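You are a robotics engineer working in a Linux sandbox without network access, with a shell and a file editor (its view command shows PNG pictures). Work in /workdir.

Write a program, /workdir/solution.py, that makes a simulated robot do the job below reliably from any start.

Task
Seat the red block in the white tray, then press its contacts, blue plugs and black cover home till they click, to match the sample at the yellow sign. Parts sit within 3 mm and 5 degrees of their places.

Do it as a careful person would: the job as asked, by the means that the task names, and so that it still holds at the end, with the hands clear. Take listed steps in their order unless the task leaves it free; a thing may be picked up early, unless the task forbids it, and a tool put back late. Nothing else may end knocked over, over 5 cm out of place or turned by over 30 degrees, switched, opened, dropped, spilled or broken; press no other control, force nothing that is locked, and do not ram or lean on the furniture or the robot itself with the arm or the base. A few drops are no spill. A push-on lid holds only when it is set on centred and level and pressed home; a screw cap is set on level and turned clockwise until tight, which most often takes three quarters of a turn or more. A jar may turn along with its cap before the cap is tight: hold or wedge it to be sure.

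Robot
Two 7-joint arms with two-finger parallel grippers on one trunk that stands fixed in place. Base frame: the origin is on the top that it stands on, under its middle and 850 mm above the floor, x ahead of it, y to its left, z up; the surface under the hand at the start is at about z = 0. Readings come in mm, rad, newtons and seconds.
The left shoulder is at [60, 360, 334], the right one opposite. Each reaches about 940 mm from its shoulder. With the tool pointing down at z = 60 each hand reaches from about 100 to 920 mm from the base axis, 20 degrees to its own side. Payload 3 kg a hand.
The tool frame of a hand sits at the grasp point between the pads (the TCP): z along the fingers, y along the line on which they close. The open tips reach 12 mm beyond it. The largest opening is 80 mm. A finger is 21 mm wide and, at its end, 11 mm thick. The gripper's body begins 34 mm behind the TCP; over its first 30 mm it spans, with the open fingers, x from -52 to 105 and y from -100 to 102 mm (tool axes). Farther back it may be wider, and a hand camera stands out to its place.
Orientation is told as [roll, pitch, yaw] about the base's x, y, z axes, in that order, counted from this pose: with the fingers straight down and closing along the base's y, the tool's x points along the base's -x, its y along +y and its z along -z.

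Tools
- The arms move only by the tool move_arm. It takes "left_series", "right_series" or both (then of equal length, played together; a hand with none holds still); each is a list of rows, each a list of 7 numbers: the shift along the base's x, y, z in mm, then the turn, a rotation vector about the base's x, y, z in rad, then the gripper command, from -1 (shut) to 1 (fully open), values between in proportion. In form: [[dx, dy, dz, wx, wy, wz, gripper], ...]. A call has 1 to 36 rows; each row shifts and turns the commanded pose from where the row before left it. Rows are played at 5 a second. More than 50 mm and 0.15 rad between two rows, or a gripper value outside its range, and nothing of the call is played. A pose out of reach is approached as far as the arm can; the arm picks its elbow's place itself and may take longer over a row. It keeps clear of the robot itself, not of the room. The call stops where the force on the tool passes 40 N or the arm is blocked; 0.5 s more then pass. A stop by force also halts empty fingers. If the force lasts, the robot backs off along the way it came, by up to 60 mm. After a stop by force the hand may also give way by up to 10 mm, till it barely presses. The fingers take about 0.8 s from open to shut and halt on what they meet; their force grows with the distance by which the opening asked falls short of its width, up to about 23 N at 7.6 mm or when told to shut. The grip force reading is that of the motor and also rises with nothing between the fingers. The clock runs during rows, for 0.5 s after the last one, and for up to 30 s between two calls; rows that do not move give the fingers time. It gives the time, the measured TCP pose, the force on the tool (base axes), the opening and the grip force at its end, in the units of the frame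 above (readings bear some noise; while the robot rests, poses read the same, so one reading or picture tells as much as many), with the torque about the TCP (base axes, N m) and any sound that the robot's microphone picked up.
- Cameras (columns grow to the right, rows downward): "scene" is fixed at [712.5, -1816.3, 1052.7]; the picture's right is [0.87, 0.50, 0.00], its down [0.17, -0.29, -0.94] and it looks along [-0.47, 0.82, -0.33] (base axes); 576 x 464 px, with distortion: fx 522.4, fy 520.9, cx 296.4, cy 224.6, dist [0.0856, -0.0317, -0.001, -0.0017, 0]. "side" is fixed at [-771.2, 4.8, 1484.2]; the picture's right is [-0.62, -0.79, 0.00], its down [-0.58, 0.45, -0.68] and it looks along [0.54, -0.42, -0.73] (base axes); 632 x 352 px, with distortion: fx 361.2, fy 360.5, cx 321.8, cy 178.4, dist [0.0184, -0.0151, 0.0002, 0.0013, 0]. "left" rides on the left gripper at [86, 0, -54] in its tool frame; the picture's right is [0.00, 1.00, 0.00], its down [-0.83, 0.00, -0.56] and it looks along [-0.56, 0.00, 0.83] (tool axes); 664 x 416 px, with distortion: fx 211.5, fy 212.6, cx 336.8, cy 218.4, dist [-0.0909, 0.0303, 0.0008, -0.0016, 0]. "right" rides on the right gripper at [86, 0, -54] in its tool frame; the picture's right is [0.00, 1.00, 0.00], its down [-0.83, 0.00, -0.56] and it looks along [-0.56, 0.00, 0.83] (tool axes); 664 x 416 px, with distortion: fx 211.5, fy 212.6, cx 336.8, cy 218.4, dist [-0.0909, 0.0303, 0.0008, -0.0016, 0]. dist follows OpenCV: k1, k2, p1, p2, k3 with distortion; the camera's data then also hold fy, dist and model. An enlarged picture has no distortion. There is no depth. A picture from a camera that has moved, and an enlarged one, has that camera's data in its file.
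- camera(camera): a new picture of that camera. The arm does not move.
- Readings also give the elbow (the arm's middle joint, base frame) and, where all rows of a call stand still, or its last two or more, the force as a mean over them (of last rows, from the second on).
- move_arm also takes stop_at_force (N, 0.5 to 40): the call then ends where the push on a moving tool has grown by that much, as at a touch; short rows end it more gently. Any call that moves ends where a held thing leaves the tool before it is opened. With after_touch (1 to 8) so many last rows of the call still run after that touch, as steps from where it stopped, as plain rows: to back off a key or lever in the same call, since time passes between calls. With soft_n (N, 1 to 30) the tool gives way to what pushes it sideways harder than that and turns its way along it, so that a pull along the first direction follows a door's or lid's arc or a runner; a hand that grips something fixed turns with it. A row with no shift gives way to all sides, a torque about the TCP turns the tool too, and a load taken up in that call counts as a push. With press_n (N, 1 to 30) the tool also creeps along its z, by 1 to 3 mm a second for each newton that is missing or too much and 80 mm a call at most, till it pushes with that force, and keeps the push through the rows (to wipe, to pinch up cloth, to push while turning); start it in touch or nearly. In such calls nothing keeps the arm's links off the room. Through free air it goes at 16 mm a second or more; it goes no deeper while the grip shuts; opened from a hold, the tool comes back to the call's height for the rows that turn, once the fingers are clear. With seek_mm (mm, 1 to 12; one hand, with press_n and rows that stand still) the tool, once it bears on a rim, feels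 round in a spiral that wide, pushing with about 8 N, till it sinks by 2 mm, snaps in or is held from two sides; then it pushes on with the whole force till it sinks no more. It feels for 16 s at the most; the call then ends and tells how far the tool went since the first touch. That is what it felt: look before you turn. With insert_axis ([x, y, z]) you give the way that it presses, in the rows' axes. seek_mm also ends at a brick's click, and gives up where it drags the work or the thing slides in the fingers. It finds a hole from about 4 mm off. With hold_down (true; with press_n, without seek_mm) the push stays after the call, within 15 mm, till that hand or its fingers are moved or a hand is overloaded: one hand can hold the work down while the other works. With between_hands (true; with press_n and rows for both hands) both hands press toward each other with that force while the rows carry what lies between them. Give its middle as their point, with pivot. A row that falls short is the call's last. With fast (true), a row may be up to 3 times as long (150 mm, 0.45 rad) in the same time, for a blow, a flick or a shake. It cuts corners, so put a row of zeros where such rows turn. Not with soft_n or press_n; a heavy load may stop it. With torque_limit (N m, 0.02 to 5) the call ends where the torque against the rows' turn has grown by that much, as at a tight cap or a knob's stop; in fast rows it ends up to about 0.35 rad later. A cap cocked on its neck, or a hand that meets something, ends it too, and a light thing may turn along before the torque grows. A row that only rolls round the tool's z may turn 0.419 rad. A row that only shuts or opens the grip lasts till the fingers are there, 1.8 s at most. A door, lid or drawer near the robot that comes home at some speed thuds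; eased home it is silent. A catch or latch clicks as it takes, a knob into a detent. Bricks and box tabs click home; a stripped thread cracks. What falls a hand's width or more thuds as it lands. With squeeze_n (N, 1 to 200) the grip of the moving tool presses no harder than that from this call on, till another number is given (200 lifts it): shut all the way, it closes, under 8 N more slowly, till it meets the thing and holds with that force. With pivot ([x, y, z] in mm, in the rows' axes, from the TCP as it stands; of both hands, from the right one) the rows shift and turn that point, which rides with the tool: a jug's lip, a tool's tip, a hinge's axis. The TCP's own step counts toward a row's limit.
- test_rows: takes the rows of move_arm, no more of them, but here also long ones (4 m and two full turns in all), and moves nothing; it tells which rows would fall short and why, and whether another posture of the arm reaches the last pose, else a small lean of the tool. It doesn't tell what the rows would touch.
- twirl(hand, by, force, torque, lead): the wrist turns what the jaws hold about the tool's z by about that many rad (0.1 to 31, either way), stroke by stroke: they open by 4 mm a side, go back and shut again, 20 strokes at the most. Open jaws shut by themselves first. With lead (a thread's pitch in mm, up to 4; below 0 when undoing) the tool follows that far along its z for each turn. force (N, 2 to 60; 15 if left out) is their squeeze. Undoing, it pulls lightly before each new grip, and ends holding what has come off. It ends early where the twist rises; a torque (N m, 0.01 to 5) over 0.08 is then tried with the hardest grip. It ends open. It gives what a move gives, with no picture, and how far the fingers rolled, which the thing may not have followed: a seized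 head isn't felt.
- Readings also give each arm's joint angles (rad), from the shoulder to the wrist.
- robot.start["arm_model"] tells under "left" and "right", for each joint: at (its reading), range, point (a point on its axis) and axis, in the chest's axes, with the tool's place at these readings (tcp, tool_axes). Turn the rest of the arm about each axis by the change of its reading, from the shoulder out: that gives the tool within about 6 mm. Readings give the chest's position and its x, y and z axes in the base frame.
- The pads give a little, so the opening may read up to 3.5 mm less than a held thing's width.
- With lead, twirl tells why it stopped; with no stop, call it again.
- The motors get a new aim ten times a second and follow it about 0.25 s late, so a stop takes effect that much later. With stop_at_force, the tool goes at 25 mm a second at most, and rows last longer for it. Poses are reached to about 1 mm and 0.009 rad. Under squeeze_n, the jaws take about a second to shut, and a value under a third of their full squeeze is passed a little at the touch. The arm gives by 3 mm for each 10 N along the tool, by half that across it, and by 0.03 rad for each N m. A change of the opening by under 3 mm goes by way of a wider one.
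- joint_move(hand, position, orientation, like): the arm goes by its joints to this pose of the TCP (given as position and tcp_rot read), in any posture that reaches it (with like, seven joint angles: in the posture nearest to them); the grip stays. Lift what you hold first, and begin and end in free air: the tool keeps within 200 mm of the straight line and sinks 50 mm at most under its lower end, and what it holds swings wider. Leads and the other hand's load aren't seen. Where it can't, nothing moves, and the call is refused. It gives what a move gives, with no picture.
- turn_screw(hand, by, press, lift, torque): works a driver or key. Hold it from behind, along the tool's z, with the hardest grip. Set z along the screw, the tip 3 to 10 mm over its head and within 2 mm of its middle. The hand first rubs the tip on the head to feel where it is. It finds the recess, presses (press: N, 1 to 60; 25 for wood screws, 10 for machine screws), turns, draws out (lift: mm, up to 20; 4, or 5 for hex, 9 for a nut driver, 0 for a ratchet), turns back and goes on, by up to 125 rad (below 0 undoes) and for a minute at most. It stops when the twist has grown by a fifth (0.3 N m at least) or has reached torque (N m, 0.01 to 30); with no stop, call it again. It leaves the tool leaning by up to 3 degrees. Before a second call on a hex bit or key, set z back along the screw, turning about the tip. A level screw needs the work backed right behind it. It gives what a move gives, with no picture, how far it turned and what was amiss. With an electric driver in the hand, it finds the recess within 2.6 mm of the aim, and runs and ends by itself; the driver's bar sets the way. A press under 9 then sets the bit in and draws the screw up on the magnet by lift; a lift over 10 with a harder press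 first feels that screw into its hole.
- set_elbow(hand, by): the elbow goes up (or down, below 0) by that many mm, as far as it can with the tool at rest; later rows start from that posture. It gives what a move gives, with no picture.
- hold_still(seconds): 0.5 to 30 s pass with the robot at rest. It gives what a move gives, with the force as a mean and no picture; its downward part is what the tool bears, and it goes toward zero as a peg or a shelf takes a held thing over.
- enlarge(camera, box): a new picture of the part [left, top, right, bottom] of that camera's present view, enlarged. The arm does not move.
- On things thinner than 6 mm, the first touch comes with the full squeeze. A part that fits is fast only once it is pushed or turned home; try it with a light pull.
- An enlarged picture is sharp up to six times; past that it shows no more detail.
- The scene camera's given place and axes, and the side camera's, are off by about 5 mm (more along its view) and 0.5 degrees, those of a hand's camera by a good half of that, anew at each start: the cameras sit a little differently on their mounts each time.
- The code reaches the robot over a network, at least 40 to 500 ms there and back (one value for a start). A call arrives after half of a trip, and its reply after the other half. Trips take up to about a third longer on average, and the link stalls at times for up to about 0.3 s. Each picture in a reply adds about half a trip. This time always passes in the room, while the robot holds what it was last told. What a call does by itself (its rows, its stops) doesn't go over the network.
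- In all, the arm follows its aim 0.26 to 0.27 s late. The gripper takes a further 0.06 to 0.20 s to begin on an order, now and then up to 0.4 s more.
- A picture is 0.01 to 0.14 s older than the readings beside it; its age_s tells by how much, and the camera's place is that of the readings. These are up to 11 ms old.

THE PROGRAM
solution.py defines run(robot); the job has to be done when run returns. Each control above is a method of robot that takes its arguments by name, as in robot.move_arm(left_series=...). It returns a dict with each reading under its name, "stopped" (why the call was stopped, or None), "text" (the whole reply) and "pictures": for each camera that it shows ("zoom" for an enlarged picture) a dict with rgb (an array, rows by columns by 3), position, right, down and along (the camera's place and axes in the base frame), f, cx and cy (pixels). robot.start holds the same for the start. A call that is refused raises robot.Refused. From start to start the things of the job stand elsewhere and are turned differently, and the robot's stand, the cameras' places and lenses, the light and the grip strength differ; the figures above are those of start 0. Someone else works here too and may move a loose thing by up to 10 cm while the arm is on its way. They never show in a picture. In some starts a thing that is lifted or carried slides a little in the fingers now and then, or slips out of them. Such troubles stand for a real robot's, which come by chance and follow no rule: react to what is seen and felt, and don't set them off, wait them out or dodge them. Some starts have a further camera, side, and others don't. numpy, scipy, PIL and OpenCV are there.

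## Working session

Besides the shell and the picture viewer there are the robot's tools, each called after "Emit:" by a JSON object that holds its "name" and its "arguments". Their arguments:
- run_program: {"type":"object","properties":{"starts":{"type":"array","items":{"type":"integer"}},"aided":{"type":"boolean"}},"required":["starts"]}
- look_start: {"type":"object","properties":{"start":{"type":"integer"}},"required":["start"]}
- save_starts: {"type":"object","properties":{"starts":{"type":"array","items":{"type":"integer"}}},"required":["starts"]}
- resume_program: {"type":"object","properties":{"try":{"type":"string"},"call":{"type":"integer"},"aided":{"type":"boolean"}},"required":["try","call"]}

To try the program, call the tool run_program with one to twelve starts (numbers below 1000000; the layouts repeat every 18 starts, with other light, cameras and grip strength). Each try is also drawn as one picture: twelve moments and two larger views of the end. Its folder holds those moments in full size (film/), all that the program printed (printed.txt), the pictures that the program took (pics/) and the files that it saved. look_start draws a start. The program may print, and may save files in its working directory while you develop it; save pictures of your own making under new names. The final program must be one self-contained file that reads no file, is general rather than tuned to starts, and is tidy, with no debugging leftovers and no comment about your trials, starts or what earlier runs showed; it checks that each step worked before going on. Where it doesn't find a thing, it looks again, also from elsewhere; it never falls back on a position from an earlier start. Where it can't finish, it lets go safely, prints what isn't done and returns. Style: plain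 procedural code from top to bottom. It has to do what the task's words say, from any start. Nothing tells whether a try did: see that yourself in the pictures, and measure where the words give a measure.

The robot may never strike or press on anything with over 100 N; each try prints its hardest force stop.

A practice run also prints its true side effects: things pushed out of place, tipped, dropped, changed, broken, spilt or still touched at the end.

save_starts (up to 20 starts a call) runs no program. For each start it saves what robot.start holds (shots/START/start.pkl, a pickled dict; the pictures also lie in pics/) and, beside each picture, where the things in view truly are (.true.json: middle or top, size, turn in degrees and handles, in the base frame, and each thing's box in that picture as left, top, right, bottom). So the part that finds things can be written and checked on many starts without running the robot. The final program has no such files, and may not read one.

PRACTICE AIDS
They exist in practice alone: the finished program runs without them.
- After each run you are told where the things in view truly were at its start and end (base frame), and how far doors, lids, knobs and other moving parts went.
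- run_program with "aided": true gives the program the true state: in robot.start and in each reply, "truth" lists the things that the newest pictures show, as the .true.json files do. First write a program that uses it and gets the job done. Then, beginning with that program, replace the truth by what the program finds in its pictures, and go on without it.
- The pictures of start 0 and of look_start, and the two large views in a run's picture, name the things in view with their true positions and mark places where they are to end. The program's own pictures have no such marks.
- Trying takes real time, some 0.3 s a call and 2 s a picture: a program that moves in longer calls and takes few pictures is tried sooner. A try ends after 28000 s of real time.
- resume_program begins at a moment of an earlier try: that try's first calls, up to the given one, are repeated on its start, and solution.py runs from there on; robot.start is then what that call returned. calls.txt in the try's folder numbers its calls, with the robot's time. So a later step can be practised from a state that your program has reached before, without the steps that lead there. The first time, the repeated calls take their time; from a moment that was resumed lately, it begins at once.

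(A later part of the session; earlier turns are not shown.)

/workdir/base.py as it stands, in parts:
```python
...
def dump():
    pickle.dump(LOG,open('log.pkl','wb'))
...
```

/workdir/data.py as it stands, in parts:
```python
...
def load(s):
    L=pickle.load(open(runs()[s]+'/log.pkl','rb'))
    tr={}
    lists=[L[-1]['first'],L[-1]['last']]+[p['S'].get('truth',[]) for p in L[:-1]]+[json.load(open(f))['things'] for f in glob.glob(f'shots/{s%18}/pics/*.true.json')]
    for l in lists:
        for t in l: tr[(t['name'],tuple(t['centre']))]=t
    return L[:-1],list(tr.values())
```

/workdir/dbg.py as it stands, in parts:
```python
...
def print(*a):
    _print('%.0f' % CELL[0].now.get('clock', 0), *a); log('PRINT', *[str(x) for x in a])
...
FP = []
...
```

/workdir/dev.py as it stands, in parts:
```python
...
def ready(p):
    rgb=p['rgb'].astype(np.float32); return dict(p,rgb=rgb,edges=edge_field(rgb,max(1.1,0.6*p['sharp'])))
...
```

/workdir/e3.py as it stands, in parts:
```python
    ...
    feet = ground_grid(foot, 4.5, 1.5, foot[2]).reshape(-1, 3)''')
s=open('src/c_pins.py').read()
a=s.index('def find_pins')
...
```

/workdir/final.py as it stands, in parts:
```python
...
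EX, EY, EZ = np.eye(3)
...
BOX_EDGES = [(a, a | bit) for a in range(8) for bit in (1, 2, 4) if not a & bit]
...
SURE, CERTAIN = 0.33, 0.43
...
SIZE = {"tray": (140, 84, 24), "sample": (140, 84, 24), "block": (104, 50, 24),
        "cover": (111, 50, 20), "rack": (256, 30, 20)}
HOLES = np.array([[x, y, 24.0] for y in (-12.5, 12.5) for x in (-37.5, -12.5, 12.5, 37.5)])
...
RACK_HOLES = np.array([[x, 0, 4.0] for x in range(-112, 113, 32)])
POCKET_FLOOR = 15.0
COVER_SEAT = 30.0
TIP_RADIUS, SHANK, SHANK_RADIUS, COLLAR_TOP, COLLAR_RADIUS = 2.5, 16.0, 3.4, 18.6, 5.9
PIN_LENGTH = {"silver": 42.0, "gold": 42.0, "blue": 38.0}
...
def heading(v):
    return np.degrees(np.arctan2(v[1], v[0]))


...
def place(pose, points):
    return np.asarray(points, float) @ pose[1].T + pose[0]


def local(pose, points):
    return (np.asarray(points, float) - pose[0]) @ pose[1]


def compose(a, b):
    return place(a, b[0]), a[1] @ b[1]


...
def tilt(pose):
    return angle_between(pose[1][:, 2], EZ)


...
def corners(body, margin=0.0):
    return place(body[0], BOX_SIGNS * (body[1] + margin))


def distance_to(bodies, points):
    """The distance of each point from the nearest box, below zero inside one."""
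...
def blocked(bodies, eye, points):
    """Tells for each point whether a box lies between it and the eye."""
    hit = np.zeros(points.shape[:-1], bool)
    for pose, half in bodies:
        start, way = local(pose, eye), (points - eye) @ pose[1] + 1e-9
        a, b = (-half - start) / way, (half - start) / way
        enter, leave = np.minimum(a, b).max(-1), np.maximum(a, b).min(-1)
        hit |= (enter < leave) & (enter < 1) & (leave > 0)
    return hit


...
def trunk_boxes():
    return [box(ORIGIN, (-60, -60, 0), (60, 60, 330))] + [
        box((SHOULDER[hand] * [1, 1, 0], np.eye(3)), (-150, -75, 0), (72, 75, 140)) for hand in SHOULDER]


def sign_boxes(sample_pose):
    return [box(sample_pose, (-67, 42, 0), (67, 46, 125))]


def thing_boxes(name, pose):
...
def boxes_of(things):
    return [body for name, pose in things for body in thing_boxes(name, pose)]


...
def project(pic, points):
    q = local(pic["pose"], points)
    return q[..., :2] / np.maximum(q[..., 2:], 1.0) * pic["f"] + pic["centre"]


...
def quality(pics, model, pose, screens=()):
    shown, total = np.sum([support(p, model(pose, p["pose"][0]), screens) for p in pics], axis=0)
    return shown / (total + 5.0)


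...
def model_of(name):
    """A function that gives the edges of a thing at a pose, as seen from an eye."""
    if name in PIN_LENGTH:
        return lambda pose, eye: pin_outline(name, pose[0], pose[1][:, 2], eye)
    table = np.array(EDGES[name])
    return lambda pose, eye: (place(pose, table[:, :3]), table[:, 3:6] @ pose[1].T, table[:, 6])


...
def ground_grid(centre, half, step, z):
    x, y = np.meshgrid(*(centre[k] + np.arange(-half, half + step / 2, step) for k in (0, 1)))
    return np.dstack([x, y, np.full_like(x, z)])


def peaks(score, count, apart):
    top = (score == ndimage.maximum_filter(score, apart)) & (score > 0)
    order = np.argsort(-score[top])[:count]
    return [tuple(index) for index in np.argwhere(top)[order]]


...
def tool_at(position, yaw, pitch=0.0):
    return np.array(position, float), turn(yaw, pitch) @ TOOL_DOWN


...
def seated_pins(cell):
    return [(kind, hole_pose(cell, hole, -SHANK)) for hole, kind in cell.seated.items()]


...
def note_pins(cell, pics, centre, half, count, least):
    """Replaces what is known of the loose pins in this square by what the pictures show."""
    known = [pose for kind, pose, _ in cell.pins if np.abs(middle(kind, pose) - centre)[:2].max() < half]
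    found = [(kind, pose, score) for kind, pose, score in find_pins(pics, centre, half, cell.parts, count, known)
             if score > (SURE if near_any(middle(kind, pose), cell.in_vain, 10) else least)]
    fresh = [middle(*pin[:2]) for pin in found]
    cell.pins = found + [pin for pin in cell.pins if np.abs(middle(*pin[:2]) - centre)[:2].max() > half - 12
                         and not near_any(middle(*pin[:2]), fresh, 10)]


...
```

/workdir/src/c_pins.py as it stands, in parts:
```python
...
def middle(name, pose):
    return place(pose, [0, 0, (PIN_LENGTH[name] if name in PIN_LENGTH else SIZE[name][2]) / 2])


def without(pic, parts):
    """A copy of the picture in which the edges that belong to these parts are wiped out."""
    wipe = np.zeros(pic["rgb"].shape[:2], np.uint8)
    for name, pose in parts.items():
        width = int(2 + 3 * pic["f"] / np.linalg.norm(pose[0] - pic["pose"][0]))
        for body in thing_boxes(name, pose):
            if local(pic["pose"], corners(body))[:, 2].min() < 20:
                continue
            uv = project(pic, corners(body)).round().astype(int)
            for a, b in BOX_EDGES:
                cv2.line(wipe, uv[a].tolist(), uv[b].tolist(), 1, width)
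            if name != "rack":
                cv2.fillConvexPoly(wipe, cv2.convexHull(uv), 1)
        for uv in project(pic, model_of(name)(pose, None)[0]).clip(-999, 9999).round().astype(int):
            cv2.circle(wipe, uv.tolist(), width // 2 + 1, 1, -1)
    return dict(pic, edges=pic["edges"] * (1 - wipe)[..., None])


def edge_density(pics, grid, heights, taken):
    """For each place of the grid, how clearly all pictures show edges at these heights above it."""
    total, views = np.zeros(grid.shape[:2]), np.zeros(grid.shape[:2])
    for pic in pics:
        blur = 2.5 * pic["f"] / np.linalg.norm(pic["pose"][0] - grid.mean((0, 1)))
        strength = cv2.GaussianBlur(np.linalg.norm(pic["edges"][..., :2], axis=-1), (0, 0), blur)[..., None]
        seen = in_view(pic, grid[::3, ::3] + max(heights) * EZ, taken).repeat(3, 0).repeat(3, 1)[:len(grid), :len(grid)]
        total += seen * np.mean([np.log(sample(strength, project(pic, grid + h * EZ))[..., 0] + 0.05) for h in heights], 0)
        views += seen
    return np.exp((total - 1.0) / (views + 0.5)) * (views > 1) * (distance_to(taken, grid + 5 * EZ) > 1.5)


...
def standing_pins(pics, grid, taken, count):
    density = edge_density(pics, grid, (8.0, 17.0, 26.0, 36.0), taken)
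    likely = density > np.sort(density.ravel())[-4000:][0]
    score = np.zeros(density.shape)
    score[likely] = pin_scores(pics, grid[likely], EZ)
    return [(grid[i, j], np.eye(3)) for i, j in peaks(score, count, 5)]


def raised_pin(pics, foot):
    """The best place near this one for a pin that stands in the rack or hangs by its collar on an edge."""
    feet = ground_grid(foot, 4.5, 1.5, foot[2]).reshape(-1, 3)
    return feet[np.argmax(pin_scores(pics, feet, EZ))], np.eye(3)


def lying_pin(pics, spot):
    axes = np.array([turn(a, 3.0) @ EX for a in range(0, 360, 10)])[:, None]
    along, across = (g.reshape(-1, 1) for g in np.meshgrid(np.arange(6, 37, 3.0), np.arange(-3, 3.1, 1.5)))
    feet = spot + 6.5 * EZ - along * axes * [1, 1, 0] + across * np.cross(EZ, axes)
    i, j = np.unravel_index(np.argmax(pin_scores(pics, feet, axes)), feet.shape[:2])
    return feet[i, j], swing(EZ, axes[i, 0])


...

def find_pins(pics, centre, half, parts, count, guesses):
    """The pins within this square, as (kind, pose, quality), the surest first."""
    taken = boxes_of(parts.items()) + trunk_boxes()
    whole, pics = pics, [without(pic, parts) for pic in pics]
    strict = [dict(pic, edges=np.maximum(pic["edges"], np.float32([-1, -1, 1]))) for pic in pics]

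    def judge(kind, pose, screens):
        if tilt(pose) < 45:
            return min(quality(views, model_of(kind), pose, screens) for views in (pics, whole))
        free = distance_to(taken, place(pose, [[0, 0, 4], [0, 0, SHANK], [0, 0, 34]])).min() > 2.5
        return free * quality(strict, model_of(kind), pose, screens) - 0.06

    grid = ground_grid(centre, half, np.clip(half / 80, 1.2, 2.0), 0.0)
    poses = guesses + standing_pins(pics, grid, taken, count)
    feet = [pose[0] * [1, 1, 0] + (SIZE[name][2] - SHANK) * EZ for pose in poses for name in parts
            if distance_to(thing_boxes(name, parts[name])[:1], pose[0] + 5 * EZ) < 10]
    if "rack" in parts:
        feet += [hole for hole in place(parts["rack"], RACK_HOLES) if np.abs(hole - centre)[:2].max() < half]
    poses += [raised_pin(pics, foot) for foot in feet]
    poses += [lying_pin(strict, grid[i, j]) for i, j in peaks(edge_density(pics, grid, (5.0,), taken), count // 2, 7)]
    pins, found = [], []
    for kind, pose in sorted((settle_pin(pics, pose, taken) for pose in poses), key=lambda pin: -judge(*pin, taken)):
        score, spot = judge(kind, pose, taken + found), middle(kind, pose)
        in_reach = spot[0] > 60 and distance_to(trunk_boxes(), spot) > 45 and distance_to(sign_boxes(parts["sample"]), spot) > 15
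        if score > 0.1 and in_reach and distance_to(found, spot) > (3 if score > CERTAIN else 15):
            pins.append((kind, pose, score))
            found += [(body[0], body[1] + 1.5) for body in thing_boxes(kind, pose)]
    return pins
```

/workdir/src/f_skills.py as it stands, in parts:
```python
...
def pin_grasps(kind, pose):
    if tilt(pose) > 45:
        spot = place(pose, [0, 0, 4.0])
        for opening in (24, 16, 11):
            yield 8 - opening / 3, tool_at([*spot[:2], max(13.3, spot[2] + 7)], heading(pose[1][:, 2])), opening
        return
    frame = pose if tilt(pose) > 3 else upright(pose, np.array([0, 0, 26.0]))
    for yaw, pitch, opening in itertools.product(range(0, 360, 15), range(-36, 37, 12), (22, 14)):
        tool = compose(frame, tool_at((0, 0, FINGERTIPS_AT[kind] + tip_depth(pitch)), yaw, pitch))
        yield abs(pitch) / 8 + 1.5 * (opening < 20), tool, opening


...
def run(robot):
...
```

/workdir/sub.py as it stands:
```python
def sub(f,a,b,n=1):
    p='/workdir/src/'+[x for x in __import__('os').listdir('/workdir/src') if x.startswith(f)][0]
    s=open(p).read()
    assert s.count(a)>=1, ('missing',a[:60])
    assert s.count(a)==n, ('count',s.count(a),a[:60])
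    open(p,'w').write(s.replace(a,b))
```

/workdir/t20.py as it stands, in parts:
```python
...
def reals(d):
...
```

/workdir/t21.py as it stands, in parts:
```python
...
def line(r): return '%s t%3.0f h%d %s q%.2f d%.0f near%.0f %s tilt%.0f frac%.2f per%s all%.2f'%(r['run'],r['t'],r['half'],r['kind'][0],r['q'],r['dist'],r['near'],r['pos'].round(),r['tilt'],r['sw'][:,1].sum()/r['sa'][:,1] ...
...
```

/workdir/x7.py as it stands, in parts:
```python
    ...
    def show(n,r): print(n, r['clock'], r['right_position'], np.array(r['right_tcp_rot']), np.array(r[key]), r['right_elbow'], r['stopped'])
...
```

View /tmp/m.png

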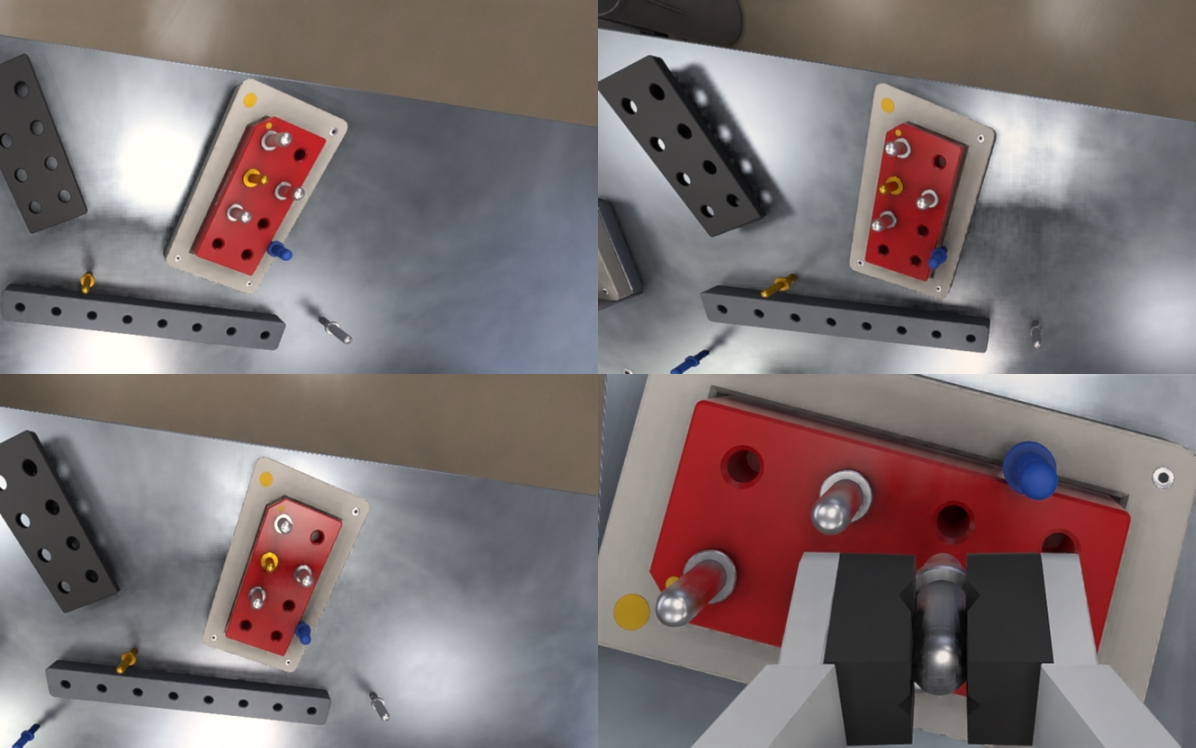

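```bash
cd /workdir && cat > e10.py <<'EOF'
from sub import sub
a=open('src/c_pins.py').read(); i=a.index('def without'); j=a.index('def edge_density')
a=a[:i]+'''def without(pic, things):
    """A copy of the picture in which the edges that belong to these things are wiped out."""
    wipe = np.zeros(pic["rgb"].shape[:2], np.uint8)
    for name, pose in things:
        width = int(2 + 3 * pic["f"] / np.linalg.norm(pose[0] - pic["pose"][0]))
        for body in thing_boxes(name, pose):
            if local(pic["pose"], corners(body))[:, 2].min() < 20:
                continue
            uv = project(pic, corners(body)).round().astype(int)
            for a, b in BOX_EDGES:
                cv2.line(wipe, uv[a].tolist(), uv[b].tolist(), 1, width)
            if name == "sample" or name in PIN_LENGTH:
                cv2.fillConvexPoly(wipe, cv2.convexHull(uv), 1)
        for uv in project(pic, model_of(name)(pose, pic["pose"][0])[0]).clip(-999, 9999).round().astype(int):
            cv2.circle(wipe, uv.tolist(), width // 2 + 1, 1, -1)
    return dict(pic, edges=pic["edges"] * (1 - wipe)[..., None])


def draped(grid, bodies):
    """The grid after it has been laid over the tops of these boxes."""
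    for pose, half in bodies:
        over = (np.abs(local(pose, grid))[..., :2] < half[:2]).all(-1)
        grid[over, 2] = np.maximum(grid[over, 2], pose[0][2] + half[2])
    return grid


'''+a[j:]
i=a.index('def find_pins')
a=a[:i]+'''def find_pins(pics, centre, half, parts, seated, count, guesses):
    """The loose pins within this square, on the table or on a part, as (kind, pose, quality), the surest first."""
    things = list(parts.items()) + seated
    taken, bases = boxes_of(things) + trunk_boxes(), [part for part in parts.items() if part[0] != "sample"]
    whole, pics = pics, [without(pic, things) for pic in pics]
    strict = [dict(pic, edges=np.maximum(pic["edges"], np.float32([-1, -1, 1]))) for pic in pics]

    def judge(kind, pose, screens):
        if tilt(pose) < 45:
            return min(quality(views, model_of(kind), pose, screens) for views in (pics, whole))
        free = distance_to(taken, place(pose, [[0, 0, 4], [0, 0, SHANK], [0, 0, 34]])).min() > 2.0
        return free * quality(strict, model_of(kind), pose, screens) - 0.06

    grid = draped(ground_grid(centre, half, np.clip(half / 80, 1.2, 2.0), 0.0), boxes_of(bases))
    poses = guesses + standing_pins(pics, grid, taken, count)
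    feet = [foot[0] * [1, 1, 0] + (pose[0][2] + SIZE[name][2] - SHANK) * EZ for foot in poses for name, pose in bases
            if 0 < distance_to(thing_boxes(name, pose), foot[0] * [1, 1, 0] + (pose[0][2] + 5) * EZ) < 10]
    feet += [foot for name, pose in bases for foot in place(pose, FEET_IN_HOLES[name]) if np.abs(foot - centre)[:2].max() < half]
    poses += [raised_pin(pics, foot) for foot in feet]
    poses += [lying_pin(strict, grid[i, j]) for i, j in peaks(edge_density(pics, grid, (5.0,), taken), count // 2, 7)]
    pins, found = [], boxes_of(seated)
    for kind, pose in sorted((settle_pin(pics, pose, taken) for pose in poses), key=lambda pin: -judge(*pin, taken)):
        score, spot = judge(kind, pose, taken + found), middle(kind, pose)
        in_reach = spot[0] > 60 and distance_to(trunk_boxes(), spot) > 45 and distance_to(sign_boxes(parts["sample"]), spot) > 15
        if score > 0.1 and in_reach and distance_to(found, spot) > (3 if score > CERTAIN else 15):
            pins.append((kind, pose, score))
            found += [(body[0], body[1] + 1.5) for body in thing_boxes(kind, pose)]
    return pins
'''
open('src/c_pins.py','w').write(a)
sub('c','"""The best place near this one for a pin that stands in the rack or hangs by its collar on an edge."""','"""The best place near this one for a pin that stands in a hole or hangs by its collar on an edge."""')
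sub('a','POCKET_FLOOR = 15.0\n','FEET_IN_HOLES = {"rack": RACK_HOLES, "block": HOLES - 15 * EZ, "cover": HOLES - 20 * EZ, "tray": HOLES[:0]}\nPOCKET_FLOOR = 15.0\n')
sub('e','find_pins(pics, centre, half, cell.parts, count, known)','find_pins(pics, centre, half, cell.parts, seated_pins(cell), count, known)')
sub('f','''        for opening in (24, 16, 11):
            yield 8 - opening / 3, tool_at([*spot[:2], max(13.3, spot[2] + 7)], heading(pose[1][:, 2])), opening
''','''        for opening, lift in itertools.product((24, 16, 11), (0, 1.5, 3, 4.5)):
            yield 8 - opening / 3 + 2 * lift, tool_at([*spot[:2], max(13.3, spot[2] + 7 + lift)], heading(pose[1][:, 2])), opening
''')
EOF
python3 e10.py && sed -i 's/lambda pics, c, h, parts, n, g: FP.append((CELL\[0\].now\[.clock.\], \[p\[.id.\] for p in pics\], c, h, dict(parts), n, list(g)))/lambda pics, c, h, parts, s, n, g: FP.append((CELL[0].now["clock"], [p["id"] for p in pics], c, h, dict(parts), n, list(g)))/' dbg.py && grep -n "FP.append" dbg.py && ./mk.sh
cat > t23.py <<'EOF'
from dev import *
d='runs/022_start202'
P=pickle.load(open(d+'/pics.pkl','rb')); FP=pickle.load(open(d+'/fp.pkl','rb'))
def seated_of(p,parts):
    return [(k,compose(parts['block'],(HOLES[h]-SHANK*EZ,np.eye(3)))) for h,k in p['state']['seated'].items()]
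if __name__=='__main__':
  for t,ids,c,half,parts,n,g in FP:
    if ids[0] in (67,110,114,118,124,127,130) or 1207<t<1500 and half>100:
        pics=[ready(P[i]) for i in ids]; t0=time.time()
        f=find_pins(pics,c,half,parts,seated_of(P[ids[0]],parts),n,[])
        print(t,ids,half,'%.1fs'%(time.time()-t0),' '.join('%s%s:%.2f'%(k[0],np.r_[middle(k,p),tilt(p)].round(),q) for k,p,q in f[:5]))
EOF
python3 t23.py
```

```text
48:wrap_fn('find_pins', lambda pics, c, h, parts, s, n, g: FP.append((CELL[0].now["clock"], [p["id"] for p in pics], c, h, dict(parts), n, list(g))))
1565 final.py
627.3 [67, 68, 69] 135 9.0s b[ 319. -254.   42.    1.]:0.75 g[ 267. -114.   21.    0.]:0.70 s[ 249. -340.   21.    1.]:0.46 s[ 263. -319.   21.    4.]:0.23 s[ 256. -240.    6.   91.]:0.17
1061.7 [110, 111, 112, 113] 290 22.4s s[278.   4.   4.  95.]:0.16 s[ 233. -219.   25.    1.]:0.13 s[430.  47.   4.  96.]:0.13 s[ 439. -134.    1.   96.]:0.12 s[408. -81.  21.   2.]:0.11
1106.4 [114, 115, 116, 117] 290 30.8s s[436.  42.  21.   3.]:0.18 s[438.  17.   2.  95.]:0.18 s[437.  65.  21.   2.]:0.19 s[279.   4.   4.  93.]:0.16
1140.7 [118, 119] 40 4.3s s[ 295. -250.   29.   94.]:0.17 b[ 288. -274.    6.   97.]:0.14 s[ 269. -267.   29.    2.]:0.11
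1187.7 [124, 125, 126] 135 12.8s s[ 438. -470.    2.   95.]:0.18 s[ 439. -279.    2.   92.]:0.16 s[ 431. -353.   -1.   91.]:0.16 s[ 431. -398.    0.   91.]:0.14 s[ 482. -298.   21.    2.]:0.13
1207.1 [127, 128, 129] 135 11.9s s[ 299. -256.   43.    3.]:0.24 s[ 275. -266.   29.    2.]:0.18 s[ 410. -242.   45.    3.]:0.15 s[435. -61.  21.   3.]:0.15 s[ 434. -280.   21.    1.]:0.12
1229.3 [130, 131, 132] 135 13.2s s[233. -55.  25.   1.]:0.23 s[429. -52.   2.  95.]:0.20 s[309. -55.  21.   2.]:0.13 s[267. -47.  20.   1.]:0.11
1252.9 [133, 134, 135, 136] 290 30.0s s[280.   2.   5.  93.]:0.17 s[436.  81.  21.   2.]:0.16 s[132. -99.  21.   3.]:0.16 s[241.  14.   3.  96.]:0.16 s[439. -14.   1.  94.]:0.13
1298.8 [137, 138, 139, 140] 290 26.3s s[256.   5.   7.  90.]:0.16 b[ 272. -258.   27.    1.]:0.15 s[439.  24.   1.  96.]:0.15 s[ 233. -218.   25.    0.]:0.14 s[ 132. -103.   21.    2.]:0.13
1343.5 [141, 142] 135 6.0s s[240. -39.  21.   6.]:0.20 s[139.  73.  21.   1.]:0.15 s[110.  -5.  21.   0.]:0.15 s[ 145. -101.    2.   97.]:0.14 s[144.  41.  21.   1.]:0.14
1366.2 [143, 144, 145] 135 7.7s s[ 151. -569.   21.    4.]:0.26 s[ 172. -583.   22.    2.]:0.23 s[  66. -571.    1.   96.]:0.22 s[  76. -567.   21.    1.]:0.18 s[ 103. -568.   21.    4.]:0.16
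1388.2 [146, 147, 148] 135 7.8s s[ 431. -298.    1.   95.]:0.19 s[ 431. -338.    0.   92.]:0.21 s[ 431. -390.    0.   94.]:0.16 s[ 481. -299.   21.    1.]:0.13 s[ 435. -466.   21.    3.]:0.12
1405.9 [149, 150, 151] 135 10.1s b[ 285. -255.   30.   99.]:0.29 s[ 430. -190.    1.   95.]:0.20 s[ 437. -122.   20.    1.]:0.13 s[436. -96.  21.   3.]:0.11 s[ 408. -249.   44.    3.]:0.12
1426.5 [152, 153, 154] 135 14.4s s[430.  68.   1.  97.]:0.17 s[411. -16.  21.   4.]:0.12 s[250. -40.  24.   4.]:0.10
1449.1 [155, 156, 157, 158] 290 24.7s s[ 132. -100.   21.    5.]:0.20 s[436.  81.  21.   3.]:0.19 s[431.  -5.  -0.  98.]:0.16 s[280.   3.   6.  93.]:0.16 s[429.  52.   3.  97.]:0.14
1489.6 [159, 160, 161, 162] 290 21.1s s[ 234. -187.   24.    1.]:0.17 s[ 232. -281.   24.    2.]:0.16 s[280.   2.   6.  92.]:0.15 s[ 233. -249.   24.    1.]:0.14 s[430.  46.   3.  97.]:0.14
```

```bash
cd /workdir && cat > t24.py <<'EOF'
from t23 import *
ims=[]
for i in (110,111,127,128,149,150,151,118,119):
    p=P[i]; uv=project(p,np.array([285,-257,30.])); s=p['f']/np.linalg.norm(p['pose'][0]-[285,-257,30])
    M=np.array([[1,0,0],[0,1,0]],float)*4/s; M[:,2]=[180,180]-uv*4/s
    ims.append(cv2.warpAffine(p['rgb'][...,::-1].copy(),M,(360,360),flags=cv2.INTER_CUBIC))
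show(ims,3,1.0)
import cProfile,pstats
t,ids,c,half,parts,n,g=[f for f in FP if f[1][0]==110][0]
pics=[ready(P[i]) for i in ids]
cProfile.run("find_pins(pics,c,half,parts,seated_of(P[ids[0]],parts),n,[])",'/tmp/prof'); pstats.Stats('/tmp/prof').sort_stats('cumtime').print_stats(14)
EOF
python3 t24.py | tail -22 | cut -c1-150
```

```text
         3417999 function calls (3384677 primitive calls) in 23.655 seconds

   Ordered by: cumulative time
   List reduced from 308 to 14 due to restriction <14>

   ncalls  tottime  percall  cumtime  percall filename:lineno(function)
        1    0.000    0.000   23.655   23.655 {built-in method builtins.exec}
        1    0.001    0.001   23.655   23.655 <string>:1(<module>)
        1    0.027    0.027   23.654   23.654 src:556(find_pins)
     3044    0.161    0.000   15.666    0.005 src:219(in_view)
     3044    6.532    0.002   14.986    0.005 src:130(blocked)
     1052    0.265    0.000   13.324    0.013 src:251(support)
       39    0.043    0.001   11.671    0.299 src:519(pin_scores)
       12    0.004    0.000    9.373    0.781 src:539(lying_pin)
   342767    8.620    0.000    8.620    0.000 {method 'reduce' of 'numpy.ufunc' objects}
46575/13261    0.039    0.000    7.573    0.001 {built-in method builtins.sorted}
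       63    0.000    0.000    5.973    0.095 src:577(<genexpr>)
       62    0.002    0.000    5.973    0.096 src:547(settle_pin)
      124    0.279    0.002    4.423    0.036 src:266(fit)
   158074    0.124    0.000    4.330    0.000 {method 'max' of 'numpy.ndarray' objects}
```

View /tmp/m.png

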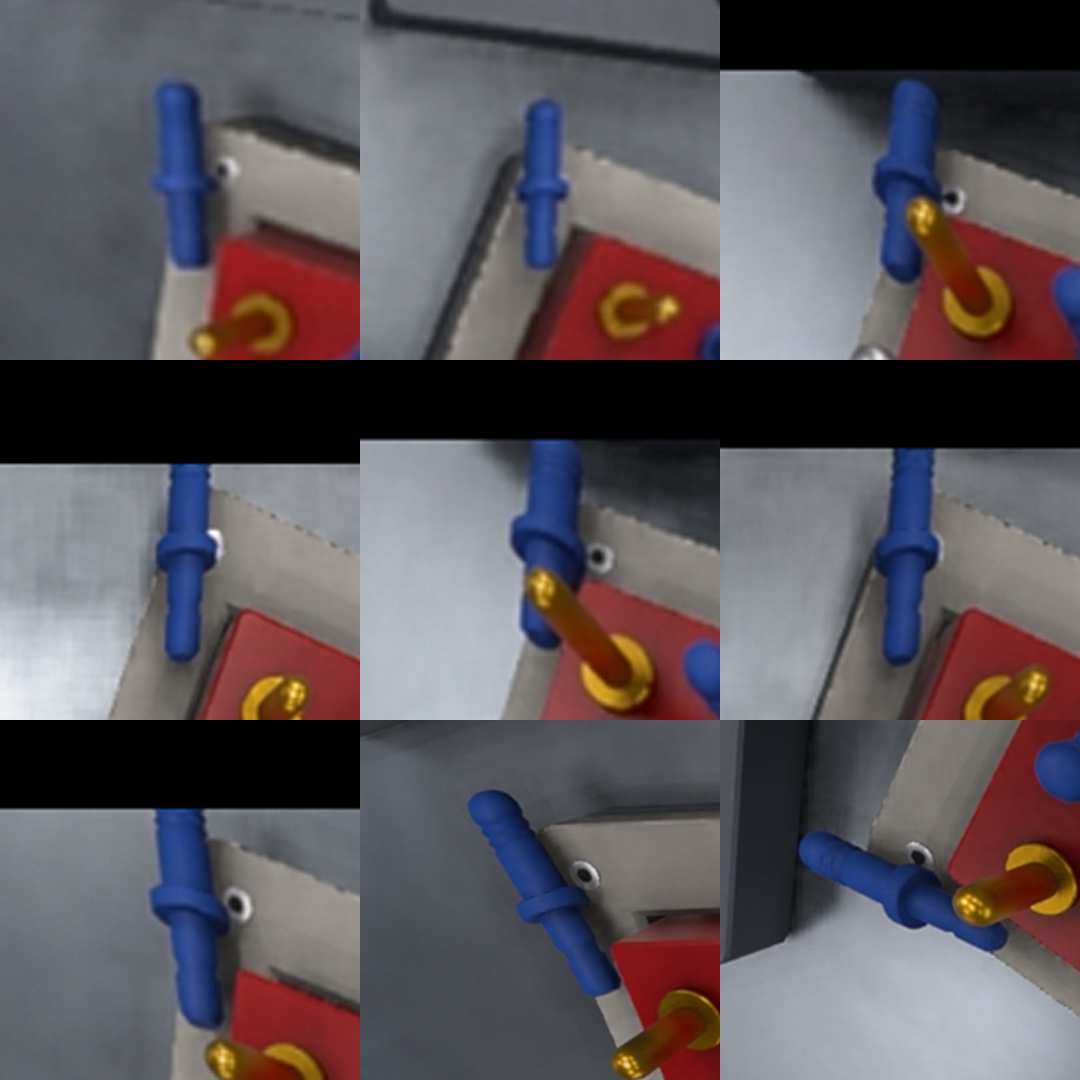

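```bash
cd /workdir && cat > e11.py <<'EOF'
from sub import sub
sub('a','''    hit = np.zeros(points.shape[:-1], bool)
    for pose, half in bodies:
        start, way = local(pose, eye), (points - eye) @ pose[1] + 1e-9
        a, b = (-half - start) / way, (half - start) / way
        enter, leave = np.minimum(a, b).max(-1), np.maximum(a, b).min(-1)
        hit |= (enter < leave) & (enter < 1) & (leave > 0)
    return hit
''','''    ways = (points - eye).reshape(-1, 3).T
    hit = np.zeros(ways.shape[1], bool)
    for pose, half in bodies:
        start, way = local(pose, eye), pose[1].T @ ways + 1e-9
        a, b = (-half - start)[:, None] / way, (half - start)[:, None] / way
        enter, leave = np.minimum(a, b).max(0), np.maximum(a, b).min(0)
        hit |= (enter < leave) & (enter < 1) & (leave > 0)
    return hit.reshape(points.shape[:-1])
''')
EOF
python3 e11.py; cat > t25.py <<'EOF'
from t23 import *
for first in (110,114,118,127,133,149):
    t,ids,c,half,parts,n,g=[f for f in FP if f[1][0]==first][0]
    whole=[ready(P[i]) for i in ids]; seated=seated_of(P[ids[0]],parts); things=list(parts.items())+seated
    taken=boxes_of(things)+trunk_boxes(); pics=[without(p,things) for p in whole]
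    strict=[dict(pic, edges=np.maximum(pic["edges"], np.float32([-1, -1, 1]))) for pic in pics]
    grid=draped(ground_grid(c,half,np.clip(half/80,1.2,2.0),0.0),boxes_of([p for p in parts.items() if p[0]!='sample']))
    D=edge_density(pics,grid,(5.0,),taken); pk=peaks(D,300,7)
    near=[(r,grid[i,j].round(),round(D[i,j],2)) for r,(i,j) in enumerate(pk) if np.linalg.norm(grid[i,j][:2]-[287,-256])<20]
    print(first,half,'top',[round(D[p],2) for p in pk[:12:3]],near[:4])
    t0=time.time()
    for nm,v in (('strict',strict),('wiped',pics),('whole',whole)):
        k,pose=settle_pin(pics,lying_pin(v,np.array([290,-254,23.])),taken)
        print('   ',nm,k,middle(k,pose),tilt(pose).round(),[round(quality(w,model_of(k),pose,taken),2) for w in (strict,pics,whole)],'%.1f'%(time.time()-t0))
EOF
python3 t25.py
```

```text
110 290 top [np.float64(0.77), np.float64(0.72), np.float64(0.64), np.float64(0.62)] [(30, array([ 287., -250.,   23.]), np.float64(0.52)), (33, array([ 295., -256.,   23.]), np.float64(0.52)), (54, array([ 287., -240.,   23.]), np.float64(0.44)), (60, array([ 287., -268.,    0.]), np.float64(0.42))]
    strict blue [ 285.21 -256.35   29.04] 98.0 [np.float64(0.25), np.float64(0.49), np.float64(0.52)] 0.5
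    wiped blue [ 297.73 -250.45   29.32] 93.0 [np.float64(0.16), np.float64(0.45), np.float64(0.23)] 0.9
    whole blue [ 285.21 -256.35   29.04] 98.0 [np.float64(0.25), np.float64(0.49), np.float64(0.52)] 1.4
114 290 top [np.float64(0.78), np.float64(0.72), np.float64(0.68), np.float64(0.65)] [(7, array([ 287., -250.,   24.]), np.float64(0.67)), (45, array([ 275., -266.,    0.]), np.float64(0.48))]
    strict blue [ 285.86 -255.82   29.89] 84.0 [np.float64(0.29), np.float64(0.57), np.float64(0.48)] 0.4
    wiped blue [ 296.05 -248.94   28.38] 91.0 [np.float64(0.15), np.float64(0.34), np.float64(0.24)] 0.8
    whole blue [ 285.52 -256.07   29.79] 99.0 [np.float64(0.3), np.float64(0.56), np.float64(0.52)] 1.2
118 40 top [np.float64(0.58), np.float64(0.41), np.float64(0.38), np.float64(0.32)] [(0, array([ 286., -249.,   24.]), np.float64(0.58)), (5, array([ 282., -259.,   24.]), np.float64(0.39)), (6, array([ 297., -244.,   39.]), np.float64(0.38)), (7, array([ 304., -257.,   24.]), np.float64(0.36))]
    strict blue [ 285.27 -256.63   27.78] 92.0 [np.float64(0.4), np.float64(0.58), np.float64(0.63)] 0.2
    wiped silver [ 295.83 -250.67   27.57] 97.0 [np.float64(0.13), np.float64(0.3), np.float64(0.27)] 0.4
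    whole blue [ 288.62 -253.91   31.08] 91.0 [np.float64(0.24), np.float64(0.37), np.float64(0.4)] 0.6
127 135 top [np.float64(0.59), np.float64(0.56), np.float64(0.56), np.float64(0.52)] [(7, array([ 292., -253.,   24.]), np.float64(0.55)), (29, array([ 285., -252.,   24.]), np.float64(0.44)), (35, array([ 307., -257.,   24.]), np.float64(0.42)), (41, array([ 293., -272.,    0.]), np.float64(0.38))]
    strict blue [ 285.51 -256.06   28.62] 92.0 [np.float64(0.29), np.float64(0.48), np.float64(0.57)] 0.3
    wiped blue [ 286.34 -255.44   29.21] 96.0 [np.float64(0.29), np.float64(0.47), np.float64(0.52)] 0.6
    whole blue [ 286.34 -255.44   29.21] 96.0 [np.float64(0.29), np.float64(0.47), np.float64(0.52)] 0.9
133 290 top [np.float64(0.77), np.float64(0.71), np.float64(0.62), np.float64(0.61)] [(16, array([ 297., -256.,   23.]), np.float64(0.59)), (55, array([ 283., -268.,    0.]), np.float64(0.46))]
    strict blue [ 285.18 -256.19   28.82] 98.0 [np.float64(0.29), np.float64(0.55), np.float64(0.53)] 0.4
    wiped blue [ 297.14 -249.68   28.27] 92.0 [np.float64(0.15), np.float64(0.38), np.float64(0.19)] 0.8
    whole blue [ 285.18 -256.19   28.82] 98.0 [np.float64(0.29), np.float64(0.55), np.float64(0.53)] 1.2
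149 135 top [np.float64(0.61), np.float64(0.54), np.float64(0.53), np.float64(0.52)] [(0, array([ 295., -255.,   23.]), np.float64(0.61)), (40, array([ 270., -250.,    0.]), np.float64(0.38)), (47, array([ 285., -267.,    0.]), np.float64(0.36)), (80, array([ 292., -237.,   23.]), np.float64(0.28))]
    strict blue [ 274.16 -256.76   28.09] 94.0 [np.float64(0.11), np.float64(0.17), np.float64(0.21)] 0.3
    wiped blue [ 274.16 -256.76   28.09] 94.0 [np.float64(0.11), np.float64(0.17), np.float64(0.21)] 0.6
    whole blue [ 286.98 -255.82   28.49] 90.0 [np.float64(0.3), np.float64(0.48), np.float64(0.51)] 0.9
```

```bash
cd /workdir && cp src/c_pins.py /tmp/c_pins_v1.py && cp src/b_vision.py /tmp/b_vision_v1.py && cat > e12.py <<'EOF'
from sub import sub
sub('b','''"""For each pixel, the strength and doubled direction of its edge (two numbers), and whether it counts."""''','''"""For each pixel, the strength and doubled direction of its edge, as a vector."""''')
sub('b',''', 2 * xy / (xx + yy + floor), np.ones_like(xx)])''',''', 2 * xy / (xx + yy + floor)])''')
sub('b','''(field[..., 2] * weights).sum(-1)''','''weights.sum(-1)''')
sub('c','''np.linalg.norm(pic["edges"][..., :2], axis=-1)''','''np.linalg.norm(pic["edges"], axis=-1)''')
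sub('c','''    strict = [dict(pic, edges=np.maximum(pic["edges"], np.float32([-1, -1, 1]))) for pic in pics]

    def judge(kind, pose, screens):
        if tilt(pose) < 45:
            return min(quality(views, model_of(kind), pose, screens) for views in (pics, whole))
        free = distance_to(taken, place(pose, [[0, 0, 4], [0, 0, SHANK], [0, 0, 34]])).min() > 2.0
        return free * quality(strict, model_of(kind), pose, screens) - 0.06
''','''
    def judge(kind, pose, screens):
        score = min(quality(whole, model_of(kind), pose, screens), 1.7 * quality(pics, model_of(kind), pose, screens))
        if tilt(pose) < 45:
            return score
        return score * (distance_to(taken, place(pose, [[0, 0, 4], [0, 0, SHANK], [0, 0, 34]])).min() > 2.0) - 0.06
''')
sub('c','lying_pin(strict,','lying_pin(pics,')
EOF
python3 e12.py; cat > t26.py <<'EOF'
import os; os.environ['OMP_NUM_THREADS']=os.environ['OPENBLAS_NUM_THREADS']='1'
from t20 import *
from t23 import seated_of
def job(d):
    P=pickle.load(open(d+'/pics.pkl','rb')); FP=pickle.load(open(d+'/fp.pkl','rb')); R=reals(d); rows=[]; miss=[]
    for t,ids,c,half,parts,n,g in FP:
        if t>570: continue
        pics=[ready(P[i]) for i in ids]; t0=time.time()
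        found=find_pins(pics,c,half,parts,seated_of(P[ids[0]],parts),n,g)
        for k,pose,q in found:
            if q<0.15: continue
            dist=min([np.linalg.norm((r[2]-pose[0])[:2]) for r in R if r[0]>t-1]+[999])
            rows.append(dict(run=d[-7:],t=t,half=half,kind=k,q=q,dist=dist,pos=middle(k,pose),tilt=tilt(pose),ids=ids,dt=time.time()-t0))
        for r in R:
            if r[0]>t-1 and np.abs(r[2]-c)[:2].max()<half-8 and not any(np.linalg.norm((r[2]-p[0])[:2])<6 for _,p,q in found): print('MISS',d,t,half,ids,r)
    return rows
if __name__=='__main__':
    with Pool(2) as p: rows=sum(p.map(job,sorted(glob.glob(f'runs/{sys.argv[1]}_*')),1),[])
    pickle.dump(rows,open('/tmp/rows.pkl','wb'))
    def line(r): return '%s t%3.0f h%d %s q%.2f d%.0f %s tilt%.0f %s'%(r['run'],r['t'],r['half'],r['kind'][0],r['q'],r['dist'],r['pos'].round(),r['tilt'],r['ids'])
    for name,sel in (('close',lambda r:r['half']<100),('far',lambda r:r['half']>100)):
        a=[r for r in rows if sel(r)]; real=[r for r in a if r['dist']<6]; gh=[r for r in a if r['dist']>=6]
        print(name,len(real),len(gh),'real q',np.percentile([r['q'] for r in real],[0,5,25,50]),'ghost>.33',sum(r['q']>.33 for r in gh),'>.26',sum(r['q']>.26 for r in gh),'>.2',sum(r['q']>.2 for r in gh),'dt',np.mean([r['dt'] for r in a]))
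        for r in sorted(real,key=lambda r:r['q'])[:6]: print(' R',line(r))
        for r in sorted(gh,key=lambda r:-r['q'])[:12]: print(' G',line(r))
EOF
time python3 t26.py 022
```

```text
MISS runs/022_start205 122.2 135 [21, 22, 23] (371.9, 'blue', array([231.6,   9.4,   0. ]), False)
MISS runs/022_start202 60.5 290 [7, 8, 9, 10] (582.4, 'silver', array([205.9, -91.8,   1.2]), False)
MISS runs/022_start202 434.7 290 [45, 46, 47, 48] (582.4, 'silver', array([205.9, -91.8,   1.2]), False)
MISS runs/022_start202 500.6 290 [53, 54, 55, 56] (582.4, 'silver', array([205.9, -91.8,   1.2]), False)
MISS runs/022_start202 538.2 40 [57, 58] (582.4, 'silver', array([205.9, -91.8,   1.2]), False)
MISS runs/022_start202 563.7 40 [63, 64] (582.4, 'silver', array([205.9, -91.8,   1.2]), False)
close 117 98 real q [0.21 0.44 0.57 0.67] ghost>.33 4 >.26 21 >.2 45 dt 1.91582270555718
 R tart203 t343 h40 s q0.21 d1 [ 391. -148.    5.] tilt92 [48, 49]
 R tart213 t176 h40 s q0.39 d0 [391. -59.  25.] tilt1 [26, 27]
 R tart204 t137 h40 s q0.40 d0 [ 433. -179.   21.] tilt1 [21, 22]
 R tart212 t154 h40 s q0.43 d2 [445. -51.  22.] tilt3 [22, 23]
 R tart204 t 70 h62 s q0.43 d1 [518. -56.  20.] tilt1 [11, 12]
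 R tart208 t176 h40 s q0.43 d0 [ 327. -111.   20.] tilt1 [26, 27]
 G tart202 t538 h40 b q0.84 d12 [194. -91.  19.] tilt1 [57, 58]
 G tart202 t564 h40 b q0.83 d11 [195. -91.  20.] tilt1 [63, 64]
 G tart203 t289 h40 s q0.35 d14 [420.  25.   5.] tilt91 [40, 41]
 G tart205 t164 h40 s q0.33 d38 [331. -35.   5.] tilt96 [28, 29]
 G tart205 t246 h40 s q0.33 d56 [ 396. -103.    9.] tilt87 [40, 41]
 G tart205 t135 h40 s q0.32 d36 [ 435. -141.    8.] tilt89 [24, 25]
 G tart202 t481 h40 s q0.32 d39 [ 256. -172.    0.] tilt92 [51, 52]
 G tart200 t182 h40 s q0.31 d61 [344. -47.   6.] tilt95 [25, 26]
 G tart203 t314 h40 s q0.31 d16 [420.  26.   4.] tilt88 [44, 45]
 G tart207 t136 h40 s q0.31 d47 [415. -48.   4.] tilt98 [22, 23]
 G tart206 t262 h40 s q0.30 d15 [445.  50.   4.] tilt96 [36, 37]
 G tart207 t136 h40 s q0.30 d38 [387. -19.   4.] tilt90 [22, 23]
far 109 27 real q [0.24 0.32 0.41 0.61] ghost>.33 3 >.26 4 >.2 10 dt 11.950446577633128
 R tart208 t 38 h290 s q0.24 d1 [413. -82.  24.] tilt1 [5, 6, 7, 8]
 R tart208 t 38 h290 g q0.27 d1 [345. -14.  24.] tilt2 [5, 6, 7, 8]
 R tart213 t 41 h290 s q0.29 d1 [391. -59.  24.] tilt1 [5, 6, 7, 8]
 R tart202 t501 h290 s q0.30 d0 [ 249. -341.   21.] tilt1 [53, 54, 55, 56]
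 R tart199 t 40 h290 s q0.31 d1 [ 379. -123.   20.] tilt1 [5, 6, 7, 8]
 R tart202 t 60 h290 s q0.31 d1 [ 249. -341.   21.] tilt3 [7, 8, 9, 10]
 G tart202 t 60 h290 b q0.75 d11 [195. -91.  19.] tilt0 [7, 8, 9, 10]
 G tart202 t435 h290 b q0.74 d11 [195. -91.  19.] tilt0 [45, 46, 47, 48]
 G tart202 t501 h290 b q0.70 d11 [195. -91.  19.] tilt0 [53, 54, 55, 56]
 G tart200 t 39 h290 s q0.27 d26 [203.  60.  21.] tilt2 [5, 6, 7, 8]
 G tart204 t 34 h290 s q0.24 d28 [182.  88.  21.] tilt2 [5, 6, 7, 8]
 G tart201 t 37 h290 s q0.23 d29 [ 398. -133.   21.] tilt2 [5, 6, 7, 8]
 G tart199 t 40 h290 s q0.21 d24 [ 427. -133.   21.] tilt3 [5, 6, 7, 8]
 G tart205 t 36 h290 s q0.20 d43 [ 448. -151.   25.] tilt4 [5, 6, 7, 8]
 G tart205 t122 h135 s q0.20 d65 [473.  -6.  43.] tilt4 [21, 22, 23]
 G tart213 t 41 h290 s q0.20 d26 [246.  52.  21.] tilt1 [5, 6, 7, 8]
 G tart208 t 38 h290 s q0.20 d27 [233.  47.  21.] tilt3 [5, 6, 7, 8]
 G tart213 t 41 h290 s q0.20 d59 [ 521. -115.   21.] tilt2 [5, 6, 7, 8]
real	4m19.439s
user	7m53.418s
sys	0m17.364s
```

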